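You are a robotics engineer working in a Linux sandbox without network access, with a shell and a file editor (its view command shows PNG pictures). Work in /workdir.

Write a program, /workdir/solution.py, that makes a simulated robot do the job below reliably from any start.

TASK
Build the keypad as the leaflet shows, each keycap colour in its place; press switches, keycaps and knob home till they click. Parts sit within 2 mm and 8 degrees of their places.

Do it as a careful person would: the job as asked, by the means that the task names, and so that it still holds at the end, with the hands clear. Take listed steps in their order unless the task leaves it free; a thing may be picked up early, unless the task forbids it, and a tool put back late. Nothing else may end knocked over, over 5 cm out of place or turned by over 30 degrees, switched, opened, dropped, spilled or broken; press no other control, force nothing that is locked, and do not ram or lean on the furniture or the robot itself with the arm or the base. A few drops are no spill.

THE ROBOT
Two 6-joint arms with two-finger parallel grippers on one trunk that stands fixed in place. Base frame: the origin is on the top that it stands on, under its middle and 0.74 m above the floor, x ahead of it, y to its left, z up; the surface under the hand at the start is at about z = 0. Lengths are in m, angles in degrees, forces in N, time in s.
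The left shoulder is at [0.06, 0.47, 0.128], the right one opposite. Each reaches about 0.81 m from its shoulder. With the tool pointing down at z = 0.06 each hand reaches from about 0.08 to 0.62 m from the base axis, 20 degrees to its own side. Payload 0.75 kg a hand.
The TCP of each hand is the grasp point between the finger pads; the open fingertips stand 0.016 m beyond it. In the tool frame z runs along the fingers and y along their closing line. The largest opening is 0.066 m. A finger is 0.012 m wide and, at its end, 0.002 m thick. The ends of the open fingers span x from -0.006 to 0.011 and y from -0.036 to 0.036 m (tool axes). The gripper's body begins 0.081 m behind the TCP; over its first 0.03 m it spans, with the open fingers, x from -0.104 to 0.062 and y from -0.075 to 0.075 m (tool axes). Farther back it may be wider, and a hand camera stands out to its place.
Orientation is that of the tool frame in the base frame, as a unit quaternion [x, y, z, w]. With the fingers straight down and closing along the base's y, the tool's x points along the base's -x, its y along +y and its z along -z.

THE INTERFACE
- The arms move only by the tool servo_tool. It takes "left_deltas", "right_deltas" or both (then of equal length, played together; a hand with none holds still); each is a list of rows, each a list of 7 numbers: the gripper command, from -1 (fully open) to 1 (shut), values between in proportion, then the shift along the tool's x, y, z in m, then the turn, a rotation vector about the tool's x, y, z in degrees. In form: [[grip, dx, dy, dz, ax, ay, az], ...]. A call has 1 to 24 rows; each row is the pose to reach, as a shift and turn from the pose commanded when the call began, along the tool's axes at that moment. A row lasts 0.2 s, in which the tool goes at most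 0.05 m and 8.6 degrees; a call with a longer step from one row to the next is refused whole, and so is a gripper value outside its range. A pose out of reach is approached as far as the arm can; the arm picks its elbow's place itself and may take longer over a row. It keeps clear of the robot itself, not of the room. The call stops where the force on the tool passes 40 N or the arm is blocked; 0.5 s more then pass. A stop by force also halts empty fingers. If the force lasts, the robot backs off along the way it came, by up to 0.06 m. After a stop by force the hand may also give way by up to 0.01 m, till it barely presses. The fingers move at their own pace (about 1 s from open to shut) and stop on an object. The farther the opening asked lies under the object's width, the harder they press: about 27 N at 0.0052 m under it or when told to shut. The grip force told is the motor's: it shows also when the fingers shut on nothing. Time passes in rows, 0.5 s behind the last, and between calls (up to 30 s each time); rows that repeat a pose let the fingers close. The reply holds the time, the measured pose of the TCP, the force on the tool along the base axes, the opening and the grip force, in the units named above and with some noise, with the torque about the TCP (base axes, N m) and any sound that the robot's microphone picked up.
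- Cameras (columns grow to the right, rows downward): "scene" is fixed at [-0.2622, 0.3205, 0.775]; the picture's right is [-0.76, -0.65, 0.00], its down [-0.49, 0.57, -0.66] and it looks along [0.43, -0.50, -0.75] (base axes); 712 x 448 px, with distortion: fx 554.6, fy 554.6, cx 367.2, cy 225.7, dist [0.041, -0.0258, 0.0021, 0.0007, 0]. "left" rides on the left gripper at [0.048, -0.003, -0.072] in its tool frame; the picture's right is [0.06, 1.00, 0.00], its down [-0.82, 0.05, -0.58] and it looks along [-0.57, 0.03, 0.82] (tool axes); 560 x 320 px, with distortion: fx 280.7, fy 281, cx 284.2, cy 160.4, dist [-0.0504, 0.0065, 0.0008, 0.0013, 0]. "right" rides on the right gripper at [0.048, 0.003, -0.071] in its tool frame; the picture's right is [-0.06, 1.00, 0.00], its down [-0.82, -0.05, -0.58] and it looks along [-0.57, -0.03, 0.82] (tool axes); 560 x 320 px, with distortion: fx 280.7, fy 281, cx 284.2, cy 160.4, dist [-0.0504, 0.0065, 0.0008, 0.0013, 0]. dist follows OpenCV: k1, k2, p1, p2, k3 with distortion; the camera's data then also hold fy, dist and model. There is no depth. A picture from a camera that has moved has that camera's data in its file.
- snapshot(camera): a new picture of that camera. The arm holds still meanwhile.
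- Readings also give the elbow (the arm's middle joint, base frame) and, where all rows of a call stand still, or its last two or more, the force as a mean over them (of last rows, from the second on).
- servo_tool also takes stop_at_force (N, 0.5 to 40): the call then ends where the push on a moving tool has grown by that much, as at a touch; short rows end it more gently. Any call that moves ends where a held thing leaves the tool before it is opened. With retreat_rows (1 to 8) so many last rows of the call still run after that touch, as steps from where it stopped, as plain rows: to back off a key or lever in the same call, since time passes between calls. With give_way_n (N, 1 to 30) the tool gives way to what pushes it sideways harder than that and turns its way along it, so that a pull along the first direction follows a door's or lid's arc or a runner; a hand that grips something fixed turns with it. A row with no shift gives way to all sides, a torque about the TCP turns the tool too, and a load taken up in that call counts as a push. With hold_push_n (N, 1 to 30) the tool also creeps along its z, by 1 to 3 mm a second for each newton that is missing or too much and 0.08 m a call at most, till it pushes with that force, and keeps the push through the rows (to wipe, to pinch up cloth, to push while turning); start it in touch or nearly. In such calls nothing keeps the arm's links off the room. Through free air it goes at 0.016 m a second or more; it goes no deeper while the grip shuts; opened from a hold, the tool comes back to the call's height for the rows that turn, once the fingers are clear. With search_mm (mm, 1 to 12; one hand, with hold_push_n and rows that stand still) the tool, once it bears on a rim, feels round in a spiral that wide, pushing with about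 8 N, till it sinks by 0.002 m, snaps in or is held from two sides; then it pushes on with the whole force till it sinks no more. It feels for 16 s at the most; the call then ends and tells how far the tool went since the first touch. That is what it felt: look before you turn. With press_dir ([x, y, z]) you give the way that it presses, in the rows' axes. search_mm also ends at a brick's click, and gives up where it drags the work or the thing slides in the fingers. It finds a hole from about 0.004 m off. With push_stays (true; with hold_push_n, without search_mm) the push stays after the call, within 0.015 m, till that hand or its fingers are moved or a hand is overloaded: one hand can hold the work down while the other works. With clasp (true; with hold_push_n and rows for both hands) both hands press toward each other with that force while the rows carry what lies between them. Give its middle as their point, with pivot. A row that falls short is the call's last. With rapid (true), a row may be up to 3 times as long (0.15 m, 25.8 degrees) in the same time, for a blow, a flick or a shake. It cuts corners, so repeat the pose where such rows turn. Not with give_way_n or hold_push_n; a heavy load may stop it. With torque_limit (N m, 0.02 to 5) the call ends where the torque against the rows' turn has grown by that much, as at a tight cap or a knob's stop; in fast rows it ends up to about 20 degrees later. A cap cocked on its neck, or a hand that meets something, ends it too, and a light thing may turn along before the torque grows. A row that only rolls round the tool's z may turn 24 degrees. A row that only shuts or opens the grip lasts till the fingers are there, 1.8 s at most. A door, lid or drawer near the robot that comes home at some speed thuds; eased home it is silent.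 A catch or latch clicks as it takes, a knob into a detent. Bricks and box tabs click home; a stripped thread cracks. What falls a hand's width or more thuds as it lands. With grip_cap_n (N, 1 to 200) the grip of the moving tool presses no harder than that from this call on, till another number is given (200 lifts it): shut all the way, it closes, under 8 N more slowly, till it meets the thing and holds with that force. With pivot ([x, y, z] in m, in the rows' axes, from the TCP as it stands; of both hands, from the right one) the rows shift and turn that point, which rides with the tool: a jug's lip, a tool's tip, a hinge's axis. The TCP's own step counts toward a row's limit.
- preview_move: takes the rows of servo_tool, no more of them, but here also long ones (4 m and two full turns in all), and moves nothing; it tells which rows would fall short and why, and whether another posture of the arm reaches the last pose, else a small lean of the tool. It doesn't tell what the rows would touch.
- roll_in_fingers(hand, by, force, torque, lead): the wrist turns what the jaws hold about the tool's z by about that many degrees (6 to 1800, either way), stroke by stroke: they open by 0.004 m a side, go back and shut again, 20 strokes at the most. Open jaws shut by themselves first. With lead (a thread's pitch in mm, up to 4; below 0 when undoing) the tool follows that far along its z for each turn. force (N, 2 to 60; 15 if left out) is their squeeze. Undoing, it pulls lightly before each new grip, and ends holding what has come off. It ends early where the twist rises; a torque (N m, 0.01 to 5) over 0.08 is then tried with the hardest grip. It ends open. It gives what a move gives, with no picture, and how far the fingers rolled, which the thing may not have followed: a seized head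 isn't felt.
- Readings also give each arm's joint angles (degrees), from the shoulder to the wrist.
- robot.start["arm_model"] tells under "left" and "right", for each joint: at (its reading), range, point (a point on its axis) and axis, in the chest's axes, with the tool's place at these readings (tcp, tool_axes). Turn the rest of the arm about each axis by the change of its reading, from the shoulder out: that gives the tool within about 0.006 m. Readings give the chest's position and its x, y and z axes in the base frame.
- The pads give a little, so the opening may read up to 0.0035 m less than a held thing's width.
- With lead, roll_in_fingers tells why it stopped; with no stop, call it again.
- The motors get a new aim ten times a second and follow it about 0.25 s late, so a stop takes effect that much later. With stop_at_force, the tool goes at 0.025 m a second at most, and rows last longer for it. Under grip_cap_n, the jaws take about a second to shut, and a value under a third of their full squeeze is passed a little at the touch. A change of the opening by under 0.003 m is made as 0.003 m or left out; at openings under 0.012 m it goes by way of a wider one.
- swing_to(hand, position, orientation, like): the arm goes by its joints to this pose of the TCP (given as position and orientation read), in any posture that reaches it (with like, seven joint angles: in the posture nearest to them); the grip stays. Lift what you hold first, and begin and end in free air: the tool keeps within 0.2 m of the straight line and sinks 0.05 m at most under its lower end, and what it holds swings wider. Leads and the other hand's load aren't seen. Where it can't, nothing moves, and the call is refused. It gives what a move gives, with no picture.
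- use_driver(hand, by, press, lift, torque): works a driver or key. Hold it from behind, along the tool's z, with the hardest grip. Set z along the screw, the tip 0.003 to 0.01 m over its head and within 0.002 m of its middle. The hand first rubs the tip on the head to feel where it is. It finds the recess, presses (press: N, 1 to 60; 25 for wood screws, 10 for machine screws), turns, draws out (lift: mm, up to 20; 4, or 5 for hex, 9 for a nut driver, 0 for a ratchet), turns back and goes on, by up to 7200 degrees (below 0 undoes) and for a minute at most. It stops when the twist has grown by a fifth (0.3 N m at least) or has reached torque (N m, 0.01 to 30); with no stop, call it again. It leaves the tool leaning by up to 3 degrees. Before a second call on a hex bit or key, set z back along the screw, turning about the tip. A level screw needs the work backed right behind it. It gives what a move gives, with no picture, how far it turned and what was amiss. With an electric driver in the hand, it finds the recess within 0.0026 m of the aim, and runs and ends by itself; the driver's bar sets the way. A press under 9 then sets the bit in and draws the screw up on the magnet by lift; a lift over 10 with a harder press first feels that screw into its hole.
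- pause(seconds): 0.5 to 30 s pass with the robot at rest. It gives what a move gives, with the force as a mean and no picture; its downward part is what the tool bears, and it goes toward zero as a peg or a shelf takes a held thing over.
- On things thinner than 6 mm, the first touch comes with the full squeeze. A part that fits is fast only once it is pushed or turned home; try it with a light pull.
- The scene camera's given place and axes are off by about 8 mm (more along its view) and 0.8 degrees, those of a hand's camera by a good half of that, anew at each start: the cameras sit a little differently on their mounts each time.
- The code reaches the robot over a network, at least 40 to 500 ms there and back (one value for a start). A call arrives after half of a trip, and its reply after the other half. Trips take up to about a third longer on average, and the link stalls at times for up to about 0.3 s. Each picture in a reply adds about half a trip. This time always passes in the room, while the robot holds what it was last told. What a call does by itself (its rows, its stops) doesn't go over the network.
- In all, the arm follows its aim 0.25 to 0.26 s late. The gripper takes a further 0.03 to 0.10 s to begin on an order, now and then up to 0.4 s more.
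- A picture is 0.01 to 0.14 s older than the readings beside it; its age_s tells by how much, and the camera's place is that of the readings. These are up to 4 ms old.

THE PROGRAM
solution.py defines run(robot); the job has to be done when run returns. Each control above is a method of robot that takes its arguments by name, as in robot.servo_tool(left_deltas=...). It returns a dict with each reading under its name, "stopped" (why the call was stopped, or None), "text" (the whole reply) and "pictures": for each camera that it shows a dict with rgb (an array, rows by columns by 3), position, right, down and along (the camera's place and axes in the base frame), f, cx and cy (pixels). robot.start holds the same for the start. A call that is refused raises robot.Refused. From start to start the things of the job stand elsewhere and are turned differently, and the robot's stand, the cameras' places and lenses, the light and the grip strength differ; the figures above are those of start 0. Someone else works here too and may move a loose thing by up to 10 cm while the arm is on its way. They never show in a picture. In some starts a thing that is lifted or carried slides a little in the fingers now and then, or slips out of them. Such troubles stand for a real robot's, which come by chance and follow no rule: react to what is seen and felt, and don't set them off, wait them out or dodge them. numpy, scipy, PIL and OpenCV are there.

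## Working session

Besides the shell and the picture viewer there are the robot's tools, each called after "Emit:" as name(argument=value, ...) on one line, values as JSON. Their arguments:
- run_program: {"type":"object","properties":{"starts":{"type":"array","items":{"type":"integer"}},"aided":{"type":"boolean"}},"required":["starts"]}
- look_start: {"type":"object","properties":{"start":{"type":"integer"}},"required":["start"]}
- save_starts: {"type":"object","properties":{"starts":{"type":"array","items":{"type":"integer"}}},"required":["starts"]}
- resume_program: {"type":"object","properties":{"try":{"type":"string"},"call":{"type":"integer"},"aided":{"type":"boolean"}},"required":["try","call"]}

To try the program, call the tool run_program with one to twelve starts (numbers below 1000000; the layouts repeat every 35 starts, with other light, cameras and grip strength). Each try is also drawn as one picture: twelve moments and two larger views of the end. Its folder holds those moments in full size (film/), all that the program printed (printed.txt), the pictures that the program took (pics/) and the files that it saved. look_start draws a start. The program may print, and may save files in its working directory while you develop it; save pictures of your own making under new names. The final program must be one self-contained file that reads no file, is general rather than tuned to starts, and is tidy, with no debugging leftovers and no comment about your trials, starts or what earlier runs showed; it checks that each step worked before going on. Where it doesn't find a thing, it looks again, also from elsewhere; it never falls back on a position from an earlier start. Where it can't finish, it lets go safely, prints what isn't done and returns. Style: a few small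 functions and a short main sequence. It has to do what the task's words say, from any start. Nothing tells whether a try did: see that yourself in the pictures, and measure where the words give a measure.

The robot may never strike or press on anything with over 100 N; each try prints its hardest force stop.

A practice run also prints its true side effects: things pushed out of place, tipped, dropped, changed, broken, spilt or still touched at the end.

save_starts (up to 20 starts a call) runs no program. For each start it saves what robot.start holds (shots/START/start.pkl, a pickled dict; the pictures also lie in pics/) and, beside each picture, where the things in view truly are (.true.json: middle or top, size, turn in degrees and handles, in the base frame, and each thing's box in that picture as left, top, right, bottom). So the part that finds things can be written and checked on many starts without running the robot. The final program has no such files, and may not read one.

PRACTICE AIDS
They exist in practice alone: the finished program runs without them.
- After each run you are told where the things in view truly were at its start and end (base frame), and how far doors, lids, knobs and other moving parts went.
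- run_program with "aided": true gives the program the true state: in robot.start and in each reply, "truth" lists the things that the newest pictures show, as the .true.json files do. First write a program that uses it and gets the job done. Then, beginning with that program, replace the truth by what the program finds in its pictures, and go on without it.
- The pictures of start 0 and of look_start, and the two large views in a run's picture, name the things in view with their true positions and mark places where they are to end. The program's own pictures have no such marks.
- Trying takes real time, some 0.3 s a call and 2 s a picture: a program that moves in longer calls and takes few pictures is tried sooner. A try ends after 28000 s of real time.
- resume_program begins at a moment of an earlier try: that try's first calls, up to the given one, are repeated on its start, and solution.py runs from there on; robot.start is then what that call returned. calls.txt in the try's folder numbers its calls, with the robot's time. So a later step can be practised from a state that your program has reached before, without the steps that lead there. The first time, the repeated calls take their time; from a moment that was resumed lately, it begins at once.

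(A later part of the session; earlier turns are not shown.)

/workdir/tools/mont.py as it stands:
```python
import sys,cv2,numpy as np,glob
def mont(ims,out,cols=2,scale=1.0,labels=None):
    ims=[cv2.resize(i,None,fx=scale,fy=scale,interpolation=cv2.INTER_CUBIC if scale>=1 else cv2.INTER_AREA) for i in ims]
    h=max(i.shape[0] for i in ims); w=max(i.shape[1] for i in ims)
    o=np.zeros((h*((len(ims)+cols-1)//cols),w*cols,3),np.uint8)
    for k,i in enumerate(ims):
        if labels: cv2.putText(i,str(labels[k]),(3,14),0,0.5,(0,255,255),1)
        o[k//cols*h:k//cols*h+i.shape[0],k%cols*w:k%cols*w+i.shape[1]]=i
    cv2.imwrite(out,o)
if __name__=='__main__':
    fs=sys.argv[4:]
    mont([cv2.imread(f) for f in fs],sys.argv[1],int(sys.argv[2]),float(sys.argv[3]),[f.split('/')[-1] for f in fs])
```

```bash
cd /workdir && sed -n 1500,2090p solution.py | cut -c1-125 | head -c 29500
```

```text
    def examine(self, name, point):
        """Looks at a point from three sides: how surely such a part lies there, its place, lean and roll."""
        self.turn_to(point[:2])
        yaws = heading(self.arm.tool()) + np.array([3, 5, 1]) * np.pi / 3
        shots = (self.look_again(point[:2], 0.15, SLANT, yaw) for yaw in yaws)
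        return Stances(name, self.case.place(), wedged=ground_under(point, self.case.place()) > 0).best(shots, point)

    def spot_fallen(self, shot, name, lost_at):
        """Adds a part of that name, however it lies, if closer looks bear out what a picture suggests.

        Near the place where it was lost less proof will do, and still less at a second chance.
        """
        def near(point, others, reach):
            return sum(np.linalg.norm(point[:2] - other[:2, 3]) < reach for other in others)

        stances = Stances(name, self.case.place())
        known = [part.place() for part in self.parts]
        known += [self.case.place() @ in_case(xy, 0) for part, xy in self.seated
                  if part.kind is not SWITCH or name == "switch"]
        points = [point for point in stances.blobs(shot) if self.room.on_open_table(point)
                  and not near(point, known, 0.011) and near(point, self.dismissed, 0.011) < 2]
        hints = [(stances.match(shot, point)[:, 0].max(), point) for point in points[:8]]
        hints.sort(key=lambda hint: -hint[0])
        for point in [point for hint, point in hints[:2] if hint > 0.9]:
            score, place, lean, roll = self.examine(name, point)
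            benefit = 0.4 * (1 + near(point, self.dismissed, 0.011)) * (np.linalg.norm(point[:2] - lost_at) < 0.12)
            if score + benefit > stances.kind.sure and not near(place[:2, 3], known, 0.009 if lean else 0.017):
                self.parts.append(Fallen(self.estimate, name, place, lean, roll))
                return
            self.dismissed += [pose(point)] * (1 + (score < 0.4))

    def spot_wedged(self, shots):
        """A switch that, however it lies, hides the floor of an open socket in these pictures; else None."""
        for name, xy in self.open_steps():
            socket = self.case.place() @ in_case(xy, 0)
            chances = 3 - sum(distance_between(socket, place) < 0.011 for place in self.dismissed)
            if name == "switch" and chances > 0 and floor_is_hidden(shots, socket):
                score, *stance = self.examine(name, apply(socket, (0, 0, (PLATE + 5) * MM)))
                if score > 0.6:
                    return Fallen(self.estimate, name, *stance)
        return None

    def spot_in_socket(self, name, xy):
        """The part of that name that has dropped into a socket, straight, askew or wedged; None if there is none."""
        def socket():
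            return self.case.place() @ in_case(xy, kind_of(name).entered)

        self.parts = [part for part in self.parts if distance_between(part.place(), socket()) > 0.012]
        self.turn_to(socket()[:2, 3])
        shots = []
        for turn in (0, 2):
            shots.append(shot := self.look_at_case(self.look_aslant(socket(), 0.15, turn)))
            straight = fit_at(shot, shape_of(name), socket(), spread(0.3, 2, 1.5, 2))
            askew = fit_at(shot, shape_of(name), socket(), spread(2, 3, 15, 15), tries=60)
            if self.ear.clicks > 0 or looks_like(shot, straight, name) and straight.support > askew.support - 0.07:
                return Part(self.estimate, name, socket(), np.inf)
            if looks_like(shot, askew, name):
                middle = apply(shot.camera() @ askew.view, (0, 0, kind_of(name).body / 2 * MM))
                return Fallen(self.estimate, name, *self.examine(name, middle)[1:])
        return self.spot_wedged(shots)

    def survey(self):
        """Looks over the whole bench: for the case, which calibrates the arm, then for the leaflet and the parts."""
        self.park(self.arms[1])
        self.use(self.arm)
        shots = [self.look_from_above(spot, LOOKOUT) for spot in SPOTS]
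        self.spot_case(shots, 4)
        self.search_case()
        for shot in shots:
            self.case.observe(shot, 0.7)
        foot = find_leaflet(shots)
        if foot is not None:
            self.room.leaflets[0] = (foot, LEAFLET_WIDTH / 2 + 0.004)
        for shot in shots:
            self.cover_leaflets(shot)
        self.room.wall = find_wall(shots) or self.room.wall
        self.spot_parts(shots)

    def look_around(self, near):
        """Pictures as long as they are asked for: first near a place, then everywhere and from other sides."""
        spots = sorted(SPOTS, key=lambda spot: np.linalg.norm(spot - near))
        views = [(near, 0.2, 0.0, None), (near, 0.19, SLANT, 2.5), (near, 0.19, SLANT, -1.0)]
        views += [(spot, LOOKOUT, 0.0, None) for spot in spots]
        for shift, yaw in (((0.04, 0.07), 2.5), ((-0.03, -0.05), -1.0)):
            views += [(np.add(spot, shift), 0.19, SLANT, yaw) for spot in spots]
        for view in views:
            self.turn_to(view[0])
            yield self.look_again(*view)

    def search_case(self):
        shots = self.look_around(self.case.place()[:2, 3])
        while not self.case_known:
            shot = next(shots, None)
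            if shot is None:
                raise Stuck("the keypad case was not found")
            self.spot_case([shot], 3)

    def search_parts(self, name, count, near):
        """Looks until so many parts of that name are known, standing or fallen, or until it has looked everywhere."""
        shots = self.look_around(near)
        while len(self.candidates(name)) < count and (shot := next(shots, None)):
            self.spot_parts([shot])
            if len(self.candidates(name)) < self.wanted(name):
                self.spot_fallen(shot, name, near)
        if not self.candidates(name):
            raise Stuck("the " + name + " was not found")


# ---------------------------------------------------------------- planning

# A grip is an arm and its tool's pose in the frame of the part.
Grip = namedtuple("Grip", "arm tool")
Choice = namedtuple("Choice", "cost turn skew play")
Plan = namedtuple("Plan", "part grip take rest seat")
ROOMY, SNUG = 11, 5.5
AWKWARD = 1.5
TILTS = np.array([0, -8, 8, -15, 15, -22, 22, -29, 29, -35, 36, 43]) * DEG
SKEWS = np.array([-34, -25, -13, 13, 25, 34]) * DEG
QUARTERS = np.arange(4) * np.pi / 2
RESTS = sorted(((x, y) for x in np.arange(0.19, 0.4, 0.04) for y in np.arange(-0.3, 0.11, 0.04)),
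               key=lambda xy: np.hypot(xy[0] - 0.28, xy[1] + 0.12))


def grasp(kind, tilt):
    return tips_at((0, 0, (kind.grip + max(0, 5.5 * abs(np.sin(tilt)) - 1.5)) * MM), 0.0, tilt)


def tilt_of(tool):
    return np.arctan2(tool[0, 2], -tool[2, 2])


def turns_of(kind):
    return np.arange(kind.turns) * 2 * np.pi / kind.turns


class Planner:
    """Chooses arms, grips and turns that keep the hand clear and its joints at ease."""

    def __init__(self, bench):
        self.bench, self.room = bench, bench.room
        self.failures = []

    def choose(self, grip, kind, place, but=None, skews=(0.0,), play=ROOMY, force=0):
        """The easiest turn about the vertical for holding a part at a place; a skew takes it across its corners."""
        boxes = [box for box in self.bench.boxes(but) if distance_between(box[0], place) < 0.22]
        tilt = tilt_of(grip.tool)

        def pose_for(turn, skew):
            return grip.arm, place @ flat(0, 0, turn + skew) @ grip.tool, opening(kind, play, skew)

        def cost(turn, skew):
            return self.room.strain(*pose_for(turn, skew), boxes) + 2 * tilt ** 2 + max(0, tilt) + 3 * skew ** 2

        choices = sorted(Choice(cost(turn, skew), turn, skew, play) for turn in turns_of(kind) for skew in skews)
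        for choice in choices[:5]:
            if choice.cost < np.inf and self.room.allows(*pose_for(choice.turn, choice.skew), force):
                return choice
        return Choice(np.inf, 0.0, 0.0, play)

    def choose_seat(self, grip, kind, xy):
        """Likewise for a socket; where nothing else will do, the fingers go into the gap between two seated parts."""
        place = self.bench.case.place() @ in_case(xy, min(kind.home + 3, kind.entered))
        extra = 1.5 * sum(arm is grip.arm and abs(tilt_of(tool) - tilt_of(grip.tool)) < 5 * DEG
                          for arm, tool in self.failures)
        choice = self.choose(grip, kind, place, play=SNUG, force=20)
        if choice.cost == np.inf:
            choice, extra = self.choose(grip, kind, place, play=1.5, force=20), extra + 2
        return choice._replace(cost=choice.cost + extra)

    def plan_press(self, kind, xy):
        """The grip and turn with which an empty hand comes down on a socket most easily."""
        grips = [Grip(arm, grasp(kind, tilt)) for arm in self.bench.arms for tilt in TILTS]
        seat, grip = min(((self.choose_seat(grip, kind, xy), grip) for grip in grips),
                         key=lambda way: way[0].cost + (way[1].arm is not self.bench.arm))
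        if seat.cost == np.inf:
            raise Stuck("a socket is out of reach")
        return grip, seat.turn

    def easiest_take(self, parts, grip, skews):
        """How a grip best gets one of these parts into the hand: cost, part and choice."""
        takes = []
        for part in parts:
            choice = self.choose(grip, part.kind, part.place(), part, skews)
            takes.append((choice.cost + 0.3 / part.trust + 0.4 * (grip.arm is not self.bench.arm), part, choice))
        return min(takes, key=lambda take: take[0])

    def rests(self, kind):
        """Free places on the table."""
        for x, y in RESTS:
            gaps = [np.max(np.abs(apply(inverse(place), (x, y, 0))) - size) for place, size in self.bench.boxes()]
            if min(gaps) > 0.028:
                yield from (flat(x, y, yaw * DEG) for yaw in (0, 45)[:1 + (kind is not KNOB)])

    def rest_for(self, part):
        """The first free place for putting the held part down: flat if the hand's slant allows, else on an edge."""
        grip = Grip(part.holder, inverse(part.place()))
        for lean, rest in product(np.array([0, 12, 24, 36]) * DEG, self.rests(part.kind)):
            rest = raised(rest, part.size[0] * np.sin(lean)) @ pose(rotation=about_y(lean))
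            if self.choose(grip, part.kind, rest).cost < np.inf:
                return rest
        raise Stuck("there is no room for the " + part.name)

    def worst_seat(self, case, limit=np.inf):
        """The strain at the most awkward socket that is left, with the case at this place; it stops at a limit."""
        boxes, worst = self.bench.boxes(case=case)[:2 + len(self.bench.seated)], 0
        for name, xy in self.bench.open_steps():
            kind, strains = kind_of(name), []
            for arm, tilt, turn in product(self.bench.arms, TILTS, turns_of(kind)):
                tool = case @ in_case(xy, kind.entered, turn) @ grasp(kind, tilt)
                strains.append(self.room.strain(arm, tool, opening(kind, SNUG), boxes) + tilt ** 2)
            worst = max(worst, min(strains))
            boxes.append((case @ in_case(xy, kind.home), half_size(kind)))
            if worst > limit:
                break
        return worst

    def free_way(self, places):
        """Whether the case can slide through these places without nearing a loose part, the mast or an arm's base."""
        things = [(part.place()[:3, 3], 0.025) for part in self.bench.parts]
        things += [(arm.shoulder, 0.1) for arm in self.bench.arms] + [(np.zeros(3), 0.06)]
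        for point, berth in things:
            gaps = [np.linalg.norm(beyond_case(point, place).clip(0)) for place in places]
            if min(gaps) < min(berth, gaps[0] - MM):
                return False
        return True

    def plan_slide(self):
        """How to slide the case a little, so that all sockets can be reached: handle, its socket, grip and way."""
        start, ways = self.bench.case.place(), []
        steps, turns = [np.zeros(3), *circle(80, 0, corners=16) * MM], np.array([0, -12, 12, -24, 24]) * DEG
        for step, turn in product(steps, turns):
            way = [pose(share * step) @ start @ flat(0, 0, share * turn) for share in np.linspace(0, 1, 5)]
            if self.free_way(way):
                ways.append((self.worst_seat(way[-1], AWKWARD), way))
        for _, way in sorted((way for way in ways if way[0] < AWKWARD), key=lambda way: way[0]):
            for (part, xy), arm, tilt, turn in product(self.bench.seated, self.bench.arms, TILTS, QUARTERS):
                tool, width = in_case(xy, part.kind.home + 1.5, turn) @ grasp(part.kind, tilt), opening(part.kind, SNUG)
                if all(self.room.strain(arm, case @ tool, width, self.bench.boxes(part, case)) < AWKWARD
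                       and self.room.allows(arm, case @ tool, width, 0) for case in way):
                    return part, xy, Grip(arm, tool), way
        return None

    def plan_rescue(self, part):
        """How to take a fallen part so that it can be tipped nearest to upright: grip, choice and angle to tip by."""
        shifts = np.array([(0, 0, 0), (0, 0, 2.5), (-3, 0, 0), (3, 0, 0), (0, 0, 5), (-3, 0, 3), (3, 0, 3)]) * MM
        for skews, count, play in (((0.0,), 2, ROOMY), ((0.0, *SKEWS), 4, ROOMY), ((0.0, *SKEWS), 7, 3)):
            ways = []
            for arm, tilt, turn, shift in product(self.bench.arms, TILTS, QUARTERS, shifts[:count]):
                grip = Grip(arm, pose(shift) @ grasp(part.kind, tilt))
                place, axis = part.place() @ flat(0, 0, turn), about_z(-turn) @ part.stance[:, 2]
                choice = self.choose(grip, part.kind._replace(turns=1), place, part, skews, play)
                leans = np.array([np.arccos(about_y(tilt - end)[2] @ axis * 0.9999) for end in TILTS])
                costs = (choice.cost + 8 * (leans - 15 * DEG).clip(0) + TILTS ** 2 + 200 * np.linalg.norm(shift)
                         + (arm is not self.bench.arm))
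                ways.append((costs.min(), grip, choice._replace(turn=turn), tilt - TILTS[costs.argmin()]))
            cost, grip, choice, angle = min(ways, key=lambda way: way[0])
            if cost < np.inf:
                return grip, choice, angle
        raise Lost(part)

    def plan(self, parts, xy, straight=True):
        """Which part to take and how, and where to rest it for another grip if it can't go straight in."""
        kind, held = parts[0].kind, self.bench.held()
        grips = [Grip(arm, grasp(kind, tilt)) for arm in self.bench.arms for tilt in TILTS]
        if held:
            takes = [(np.inf, None, None)] * len(grips) + [(0.0, held, None)]
            grips.append(Grip(held.holder, inverse(held.place())))
        else:
            takes = [self.easiest_take(parts, grip, (0.0,)) for grip in grips]
            if min(take[0] for take in takes) == np.inf and kind is not KNOB:
                takes, straight = [self.easiest_take(parts, grip, SKEWS) for grip in grips], False
        taking = np.array([take[0] for take in takes])
        if taking.min() == np.inf:
            raise Lost(parts[0])
        seats = [self.choose_seat(grip, kind, xy) for grip in grips]
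        seating = np.array([seat.cost for seat in seats])
        costs, best_rest, least = taking + (seating if straight else np.inf), None, taking.min() + seating.min()
        for rest in self.rests(kind):
            if costs.min() <= least + 2.5:
                break
            resting = np.array([self.choose(grip, kind, rest).cost for grip in grips])
            by_rest = taking + resting + (resting + seating)[:2 * len(TILTS)].min() + 1.5
            least += 0.1
            if by_rest.min() < costs.min():
                costs, best_rest = by_rest, rest
        if costs.min() == np.inf and held:
            return Plan(held, grips[-1], None, self.rest_for(held), None)
        if costs.min() == np.inf:
            raise Stuck("the place of the " + parts[0].name + " is out of reach")
        grip, (_, part, choice) = grips[costs.argmin()], takes[costs.argmin()]
        return Plan(part, grip, choice, best_rest, seats[costs.argmin()])


# ---------------------------------------------------------------- the job

HOVER = 47 * MM
MISHAPS = (Blocked, Slipped, Lost, Stuck)


class Job:
    """The handling of the parts."""

    def __init__(self, robot):
        self.bench = bench = Bench(robot)
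        self.room, self.case, self.ear, self.planner = bench.room, bench.case, bench.ear, Planner(bench)
        self.last_seen, self.known, self.step_in_doubt, self.slides_left = np.array([0.25, -0.15]), 1, None, 2

    def clicked(self):
        """Whether the part of this step has been heard to go home."""
        return self.ear.clicks > 0

    def line_up(self, arm, goal, within, weights=(1, 1, 0)):
        """Comes down to goal(0) until the fingertips land that near to it; gives how much too high they are."""
        lead = np.zeros(3)
        for attempt in range(6):
            if not (arm.move(pose(lead) @ goal(5.5 * MM), 0.004) and arm.move(pose(lead) @ goal(0), 0.0015)):
                raise Blocked()
            miss = apply(arm.tool(), TIPS) - apply(goal(0), TIPS)
            if np.linalg.norm(miss * weights) < within * (1 + 0.15 * attempt):
                break
            lead -= 0.2 * miss * weights
        return miss[2]

    def pick(self, part, grip, choice):
        bench, arm, width = self.bench, grip.arm, opening(part.kind, choice.play, choice.skew)

        def goal(height):
            return raised(part.place() @ flat(0, 0, choice.turn + choice.skew) @ grip.tool, height + 0.6 * MM)

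        self.last_seen = part.place()[:2, 3]
        bench.use(arm)
        arm.set_opening(width + 0.008)
        self.room.travel(arm, lifted(goal(0), 0.05))
        if part.recognised(bench.look()):
            arm.set_opening(width)
            arm.move(goal(0.02))
        elif part.recognised(bench.look_aslant(part.place(), 0.15, 2)):
            arm.set_opening(width)
            self.room.travel(arm, goal(0.02))
        else:
            raise Lost(part)
        part.recognised(bench.look())
        self.line_up(arm, goal, 1.5 * MM, (1, 1, 1))
        arm.shut(GENTLE)
        if not part.feels_right(arm.width, choice.skew):
            arm.open_to(width)
            raise Lost(part)
        self.take_up(part, grip, choice.skew)
        arm.move(raised(arm.tool(), 0.02))
        self.bench.look()

    def take_up(self, part, grip, skew=0.0):
        """From now on the part rides with the fingers, which have shut on it and turned it square to themselves."""
        hold = inverse(grip.tool)
        hold[[0, 2], 3] = (inverse(grip.arm.tool()) @ part.place())[[0, 2], 3]
        part.put(hold @ flat(0, 0, -skew / 2), part.TAKEN + spread(2, 0, 0, 17) * abs(skew) / SKEWS[-1], grip.arm)

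    def let_go(self, part, place, play):
        arm = part.holder
        arm.relax()
        arm.open_to(opening(part.kind, play))
        part.put(place, spread(2, 0.2, 0.1, 4))
        self.last_seen = place[:2, 3]
        arm.move(raised(arm.tool(), 0.028))

    def put_down(self, part, rest):
        arm = part.holder
        place = rest @ flat(0, 0, self.planner.choose(Grip(arm, inverse(part.place())), part.kind, rest).turn)
        self.room.travel(arm, raised(place @ inverse(part.place()), 0.03))
        self.bench.look()
        arm.move(raised(place @ inverse(part.place()), 0.006))
        arm.lower((arm.tool() @ part.place() - rest)[2, 3])
        self.let_go(part, levelled(arm.tool() @ part.place()), ROOMY)

    def insert(self, part, socket):
        """Sets the held part into its socket and presses it as far as the grip allows; tells whether it went in."""
        arm, kind, aim = part.holder, part.kind, np.zeros(2)

        def goal(height):
            return socket(kind.mouth + 2.5) @ pose((*aim, height)) @ inverse(part.place())

        def foot():
            """In mm, how far off the middle and how high the part's foot is, and whether it is seen upright."""
            self.bench.look_at_case()
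            place = inverse(socket(0)) @ arm.tool() @ part.place()
            return place[:2, 3] / MM, place[2, 3] / MM, part.hold_known and place[2, 2] > np.cos(7 * DEG)

        self.room.travel(arm, goal(HOVER - (kind.mouth + 2.5) * MM))
        foot()
        arm.squeeze = FIRM
        for _ in range(5):
            tips_touch_first = apply(inverse(part.place()), FINGER_POINTS)[:, 2].min() < (PLATE - kind.entered) * MM
            if tips_touch_first or self.room.margin(arm, goal(0), arm.width, berth=0) < -0.004:
                break
            arm.move(goal(5.5 * MM), 0.006)
            foot()
            arm.lower(self.line_up(arm, goal, kind.within * MM) + (kind.mouth + 2.5 - kind.entered) * MM)
            if self.clicked():
                return True
            miss, depth, upright = foot()
            entered = upright and depth < kind.entered and np.hypot(*miss) < 2.5
            if entered or upright and np.hypot(*miss) < kind.within + 0.3:
                arm.press((depth - kind.home) * MM)
                if self.clicked():
                    return True
                miss, depth, upright = foot()
            if entered or upright and (depth < kind.entered + 0.2 or kind is CAP and np.hypot(*miss) < 0.6):
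                return True
            arm.relax()
            aim = 0.5 * aim - 0.35 * np.clip(miss, -1, 1) * MM
        arm.move(lifted(arm.tool(), CRUISE))
        return False

    def tap(self, part, grip, socket):
        """Presses a part with the tips of the shut fingers."""
        arm, tilt = grip.arm, tilt_of(grip.tool)

        def goal(height):
            above = socket(part.kind.home + part.kind.top + 3.5) @ tips_at((0, 0, height), 0.0, tilt)
            return above @ pose((-np.sign(tilt + 0.1) * 2.5 * MM, 0, 0))

        self.bench.look_at_case()
        arm.open_to(0)
        arm.lower(self.line_up(arm, goal, 1 * MM) + 2.5 * MM)
        if not self.clicked():
            arm.press(way=0.01)
        arm.relax()
        arm.move(raised(arm.tool(), 0.02))
        arm.open_to(opening(part.kind, SNUG))

    def comes_away(self, part, grip, socket):
        """Tries a part with a light pull: the fingers slide off one that is fast, and lift one that is not."""
        arm = grip.arm
        part.put(socket(part.kind.home + 0.5), spread(1, 1.5, 2, 3))
        if not part.observe(self.bench.look_at_case(), 0.55):
            raise Lost(part)
        self.line_up(arm, lambda height: raised(socket(part.kind.home + 1) @ grip.tool, height), 1.2 * MM, (1, 1, 1))
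        arm.shut(LIGHT)
        gripped = arm.width
        self.take_up(part, grip)
        try:
            lifted_freely = arm.move(raised(arm.tool(), 0.02), 0.002)
        except Slipped:
            lifted_freely = False
        if gripped < (part.kind.width - 4) * MM:
            raise Lost(part)
        return lifted_freely and arm.width > gripped - 2 * MM

    def socket(self, xy, turn):
        """The pose of a part's foot at a socket, as a function of its height in mm."""
        return lambda height: self.case.place() @ in_case(xy, height, turn)

    def press_home(self, part, grip, xy, socket):
        """Sees to it that a part in its socket is fast, by its click or a pull. A loose one stays in the hand."""
        if not self.clicked():
            self.tap(part, grip, socket)
        if not self.clicked():
            if self.comes_away(part, grip, socket):
                return
            grip.arm.open_to(opening(part.kind, SNUG))
        self.bench.parts.remove(part)
        self.bench.set_seated([*self.bench.seated, (part, xy)])

    def seat(self, part, xy, turn):
        """Puts the held part in and presses it home."""
        arm, socket = part.holder, self.socket(xy, turn)
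        if self.insert(part, socket):
            grip = Grip(arm, grasp(part.kind, tilt_of(inverse(socket(0)) @ arm.tool())))
            self.let_go(part, socket(part.kind.home), SNUG)
            self.press_home(part, grip, xy, socket)

    def seat_dropped(self, part, xy):
        """Presses home a part that has dropped into its socket by itself."""
        grip, turn = self.planner.plan_press(part.kind, xy)
        socket = self.socket(xy, turn)
        self.bench.use(grip.arm)
        grip.arm.set_opening(opening(part.kind, SNUG))
        self.room.travel(grip.arm, socket(part.kind.home + 28) @ grip.tool)
        self.press_home(part, grip, xy, socket)

    def rescue(self, part):
        """Carries a fallen part to a free place and tips it toward upright; there it has to be found anew."""
        grip, choice, angle = self.planner.plan_rescue(part)
        self.pick(part, grip, choice)
        part.tip(choice.turn, angle)
        self.put_down(part, self.planner.rest_for(part))
        self.bench.parts.remove(part)

    def slide_case(self, part, xy, grip, way):
        """Holds the case by a part that has clicked home, and slides it over the table, bearing down a little.

        If that part pops loose, its step has to be done again.
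        """
        bench, arm, width = self.bench, grip.arm, opening(part.kind, SNUG)

        def goal(height):
            return raised(self.case.place() @ grip.tool, height)

        bench.use(arm)
        arm.set_opening(width)
        self.room.travel(arm, goal(0.03))
        bench.look_at_case()
        arm.move(goal(0.015))
        bench.look_at_case()
        self.line_up(arm, goal, 1.2 * MM, (1, 1, 1))
        arm.shut(FIRM)
        self.slides_left, bench.case_known = self.slides_left - 1, False
        with suppress(Slipped):
            for case in way[1:]:
                arm.move(raised(case @ grip.tool, -2 * MM), 0.003)
        arm.relax()
        arm.open_to(width)
        arm.move(raised(arm.tool(), 0.028))
        if self.ear.clicks < 0:
            bench.set_seated([seat for seat in bench.seated if seat != (part, xy)])
            self.step_in_doubt, self.last_seen = (part.name, xy), arm.tool()[:2, 3]

    def attempt(self, name, xy, straight):
        """Finds and takes a part, then seats it or rests it for another grip."""
        bench = self.bench
        bench.arm.squeeze = GENTLE
        bench.search_case()
        if not bench.held():
            if self.step_in_doubt == (name, xy) and (part := bench.spot_in_socket(name, xy)):
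                bench.parts.append(part)
                return self.rescue(part) if isinstance(part, Fallen) else self.seat_dropped(part, xy)
            self.step_in_doubt = None
            if self.slides_left and bench.seated and self.planner.worst_seat(self.case.place()) > AWKWARD:
                if slide := self.planner.plan_slide():
                    return self.slide_case(*slide)
            bench.search_parts(name, self.known, self.last_seen)
            self.known = len(bench.candidates(name))
            if bench.arm.width > 0.04:
                bench.arm.open_to(0.03)
        if isinstance(bench.candidates(name)[0], Fallen):
            return self.rescue(bench.candidates(name)[0])
        plan = self.planner.plan(bench.candidates(name), xy, straight)
        if not plan.part.holder:
            self.pick(plan.part, plan.grip, plan.take)
        if plan.rest is not None:
            return self.put_down(plan.part, plan.rest)
        self.planner.failures.append(plan.grip)
        self.step_in_doubt = (name, xy)
        return self.seat(plan.part, xy, plan.seat.turn)

    def fit_part(self, name, xy):
        """One step of the leaflet, begun anew wherever something is not as expected."""
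        bench, straight, steps = self.bench, True, self.bench.open_steps()
        self.planner.failures.clear()
        bench.dismissed.clear()
        self.ear.clicks = 0
        self.known = np.clip(len(bench.candidates(name)) + (self.step_in_doubt == (name, xy)), 1, bench.wanted(name))
        for _ in range(22):
            try:
                self.attempt(name, xy, straight)
                if bench.open_steps() != steps:
                    return
                straight = not bench.held()
            except Lost as lost:
                bench.forget(lost.thing)
                straight = True
            except Slipped:
                self.last_seen, straight = bench.arm.tool()[:2, 3], True
                if bench.held():
                    bench.forget(bench.held())
            except Blocked:
                continue
        raise Stuck("the " + name + " would not go in")

    def withdraw(self):
        """Puts down whatever is still in the hand, and takes the hand clear of the bench."""
        part = self.bench.held()
        if part:
            with suppress(*MISHAPS):
                self.put_down(part, self.planner.rest_for(part))
        with suppress(*MISHAPS):
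            self.bench.park(self.bench.arm)


def run(robot):
    job = Job(robot)
    try:
        job.bench.survey()
        while steps := job.bench.open_steps():
            job.fit_part(*steps[0])
    except MISHAPS as reason:
        print("Stopped:", repr(reason), "- not done:", ", ".join(name for name, _ in job.bench.open_steps()))
    job.withdraw()
```

```bash
cd /workdir && cat tools/common.py; cat tools/build.sh; cat tools/pm.py; head -20 runs/045_start181/calls.txt; grep -v "servo_tool\|snapshot\|preview" runs/045_start181/calls.txt | head -40
```

```text
_run = run
def run(robot):
    global ROBOT
    ROBOT = robot = Logged(robot)
    try: _run(robot)
    finally: robot.dump(); print('.' * 1200)
#!/bin/bash
# usage: build.sh [dev tail]
cd /workdir
if [ -z "$1" ]; then cat src/*.py > solution.py; else cat src/*.py tools/dev.py "$@" > solution.py; fi
python -c "import ast;ast.parse(open('solution.py').read())" && wc -l solution.py
# python tools/pm.py RUN a b step cols scale [crop]
import sys,glob,cv2,os; sys.path.insert(0,'/workdir/tools')
from mont import mont
fs=sorted(((int(os.path.basename(f).split('_')[0]),f) for f in glob.glob(f'/workdir/runs/{sys.argv[1]}/pics/*.png')))
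a,b,st,cols=map(int,sys.argv[2:6]); fs=[x for x in fs if a<=x[0]<=b][::st]
c=list(map(int,sys.argv[7].split(','))) if len(sys.argv)>7 else [0,0,560,320]
mont([cv2.imread(f)[c[1]:c[3],c[0]:c[2]].copy() for n,f in fs],'/workdir/out/m.png',cols,float(sys.argv[6]),[n for n,f in fs])
1 1.3 s servo_tool
2 2.5 s swing_to
3 2.9 s preview_move
4 8.2 s servo_tool
5 9.8 s servo_tool
6 10.0 s snapshot
7 11.8 s servo_tool
8 12.1 s snapshot
9 13.8 s servo_tool
10 14.0 s snapshot
11 15.7 s servo_tool
12 16.7 s swing_to
13 17.1 s preview_move
14 20.6 s servo_tool
15 20.9 s snapshot
16 21.4 s preview_move
17 25.7 s servo_tool
18 26.0 s snapshot
19 26.5 s preview_move
20 30.5 s servo_tool
2 2.5 s swing_to
12 16.7 s swing_to
318 506.3 s swing_to
363 572.3 s swing_to
471 756.1 s swing_to
908 1484.7 s swing_to
917 1501.8 s swing_to
937 1527.2 s swing_to
965 1555.3 s swing_to
997 1583.1 s swing_to
1066 1633.9 s swing_to
1081 1647.8 s swing_to
1120 1693.6 s swing_to
1161 1753.0 s swing_to
1189 1800.9 s swing_to
1194 1807.3 s swing_to
1292 1963.2 s swing_to
1420 2166.3 s swing_to
```

```bash
cd /workdir && cat tools/dev.py; ls runs/045_start181/pics/*.png | wc -l; ls runs/045_start181/pics/*.png | xargs -n1 basename | sort -n | tr '\n' ' ' | sed 's/.png//g; s/_right/r/g; s/_left/L/g'; python tools/pm.py 045_start181 120 340 2 5 0.6
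```

```text
# ================================================================ development harness
import pickle, time
np.set_printoptions(suppress=True, linewidth=200, precision=2)
class Logged:
    def __init__(s, robot):
        s._r = robot; s.start = robot.start; s.Refused = robot.Refused; s.log = [('start', {}, robot.start)]; s.truth = {}; s.now = 0; s.n = 0
    def __getattr__(s, name):
        def call(**k):
            try: r = getattr(s._r, name)(**k)
            except s.Refused as e:
                s.log.append((name, k, ('refused', str(e)))); raise
            s.n += 1; s.now = r.get('time_s', s.now)
            c = dict(r); c['pictures'] = {n: dict(p, rgb=cv2.imencode('.png', p['rgb'])[1]) for n, p in r.get('pictures', {}).items()}
            s.log.append((name, k, c)); s.last = r
            return r
        return call
    def dump(s): pickle.dump(s.log, open('log.pkl', 'wb'))
def extra(reply):
    skip = ('time_s', 'left_', 'right_', 'chest', 'left joints', 'right joints', 'hardest press', 'stops so far')
    return ' | '.join(l for l in reply['text'].split('\n') if l and not l.startswith(skip))
def show(m): return '%s rpy %s' % ((m[:3, 3] * 1e3).round(2), Rotation.from_matrix(m[:3, :3]).as_euler('xyz', degrees=True).round(2))
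def overlay(shot, items, name=None, s=2):
    im = cv2.resize(shot.image[:, :, ::-1].astype(np.uint8), None, fx=s, fy=s, interpolation=cv2.INTER_CUBIC)
    for c in cv2.findContours(cv2.resize(shot.clear, None, fx=s, fy=s, interpolation=cv2.INTER_NEAREST), cv2.RETR_LIST, cv2.CHAIN_APPROX_NONE)[0]: cv2.polylines(im, [c], True, (255, 0, 255), 1)
    for shape, view in items:
        p, n, seen = shot.trace(shape, view); seen &= shot.shows(p)
        for u in p[seen]: cv2.circle(im, tuple(np.round(((u + .5) * s - .5) * 16).astype(int).tolist()), 12, (0, 255, 0), -1, cv2.LINE_AA, 4)
    if name: cv2.imwrite(name, im)
    return im
ROBOT = None
def note(*items):
    def f(a):
        if isinstance(a, np.ndarray) and a.shape == (4, 4): return show(a)
        if isinstance(a, (float, np.floating)): return '%.2f' % a
        return str(a)
    print('%4d %6.1f' % (ROBOT.n, ROBOT.now), *map(f, items))
246
000L 000r 000_scene 007r 009r 012r 018r 022r 025r 030r 033r 037r 040r 044r 048r 052r 056r 059r 063r 067r 071r 082r 086r 091r 094r 101r 106r 108r 115r 119r 131r 134r 143r 146r 162r 166r 175r 188r 204r 216r 229L 231L 233L 236L 239L 250L 253L 257L 260L 262L 269L 272L 274L 285L 295L 297L 312L 315L 317L 321L 324L 339L 347L 351L 370L 373L 376L 387L 397L 399L 411L 414L 417L 421L 431L 433L 450L 453L 463L 466L 469L 473L 475L 484L 487L 489L 493L 500L 504L 525r 528r 534r 538r 540r 550r 554r 558r 561r 565r 568r 578r 588r 590r 596r 600r 602r 613r 616r 630r 635r 640r 669r 671r 678r 688r 690r 698r 701r 716r 726r 728r 740r 751r 753r 759r 766r 770r 783r 786r 792r 796r 798r 802r 813r 815r 824r 828r 830r 838r 848r 850r 858r 862r 864r 876r 888r 890r 896r 900r 902r 909r 920r 922r 928r 931r 933r 939r 946r 951r 974r 976r 982r 985r 988r 993r 996r 1003r 1006r 1009r 1018r 1020r 1031r 1034r 1037r 1048r 1050r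 1063r 1073r 1084r 1097r 1099r 1133r 1135r 1148r 1158r 1168r 1188r 1198r 1208r 1224r 1230r 1233r 1236r 1239r 1242r 1246r 1258r 1263r 1266r 1269r 1272r 1275r 1278r 1281r 1284r 1287r 1290r 1294r 1298r 1301r 1304r 1308r 1309r 1310r 1318L 1320L 1330L 1340L 1342L 1348L 1355L 1369L 1372L 1386L 1394L 1409L 1412L 1423L 1425L 1433L 1436L 1438L 1447L 1450L 1456L 1462L 1466L 1479L 1499L 1501L 1514L 1517L 1519L 1525L 1528L 1534L 
```

View /workdir/out/m.png

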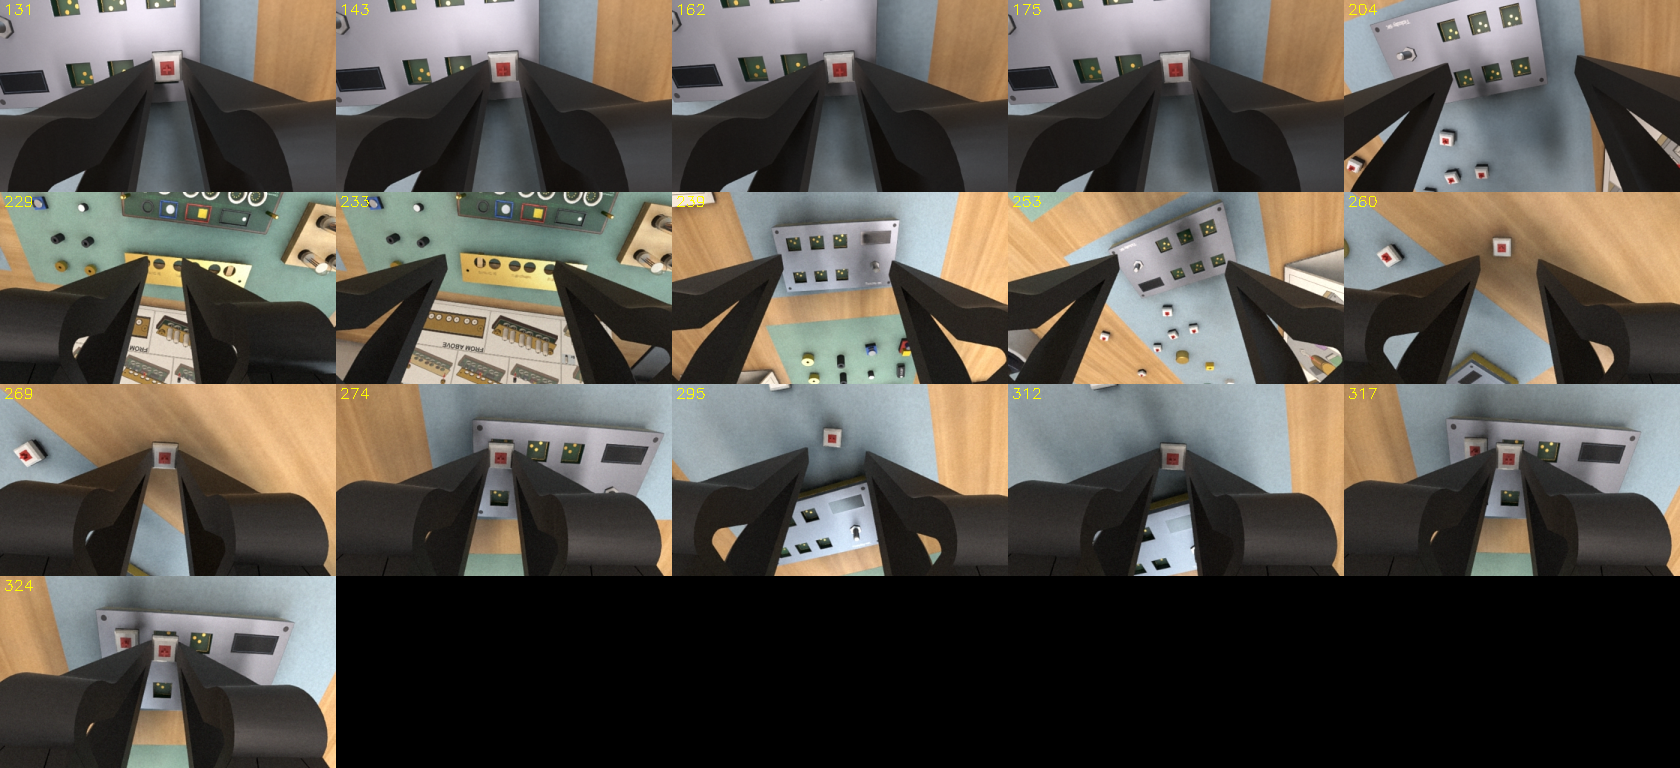

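```bash
cd /workdir && python tools/pm.py 045_start181 335 900 2 7 0.5
```

```text
(no output)
```

View /workdir/out/m.png

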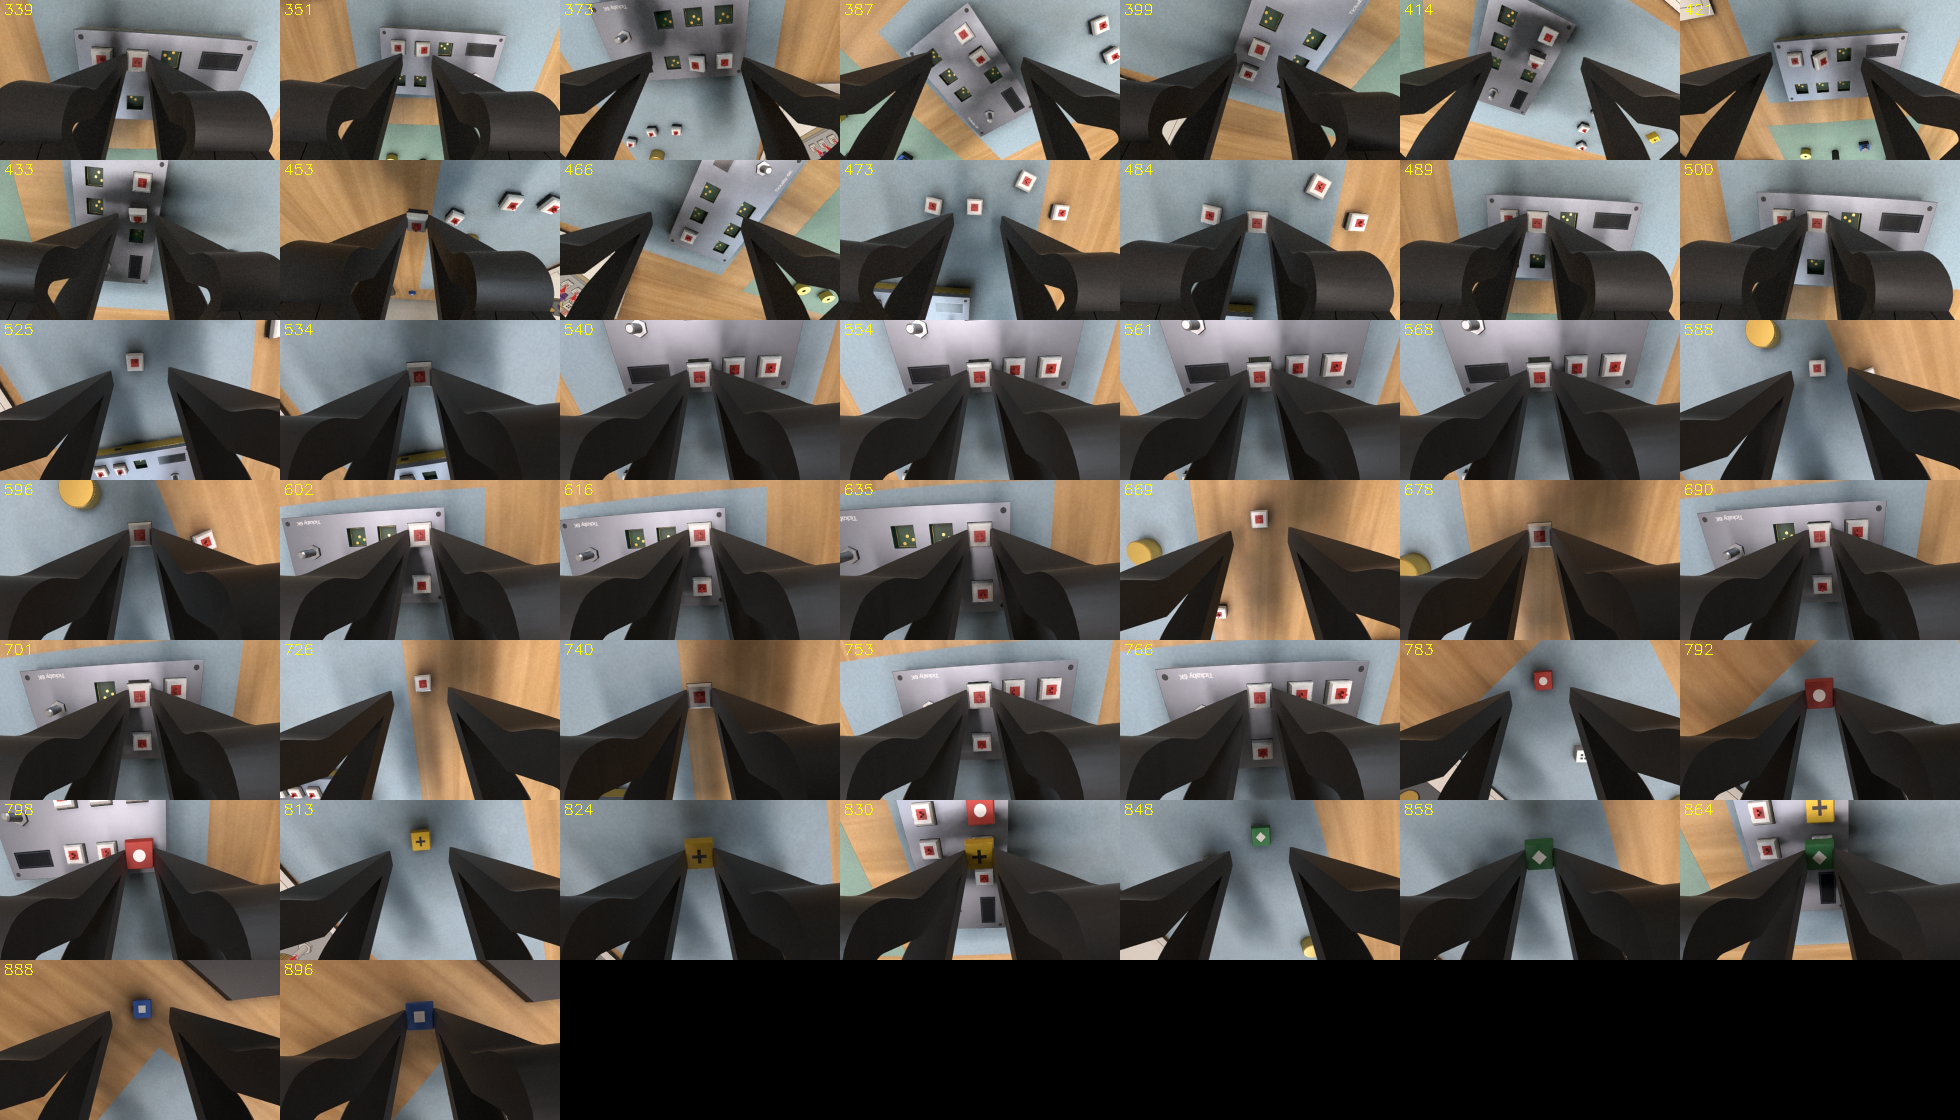

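```bash
cd /workdir && python tools/pm.py 045_start181 895 1320 1 8 0.44
```

```text
(no output)
```

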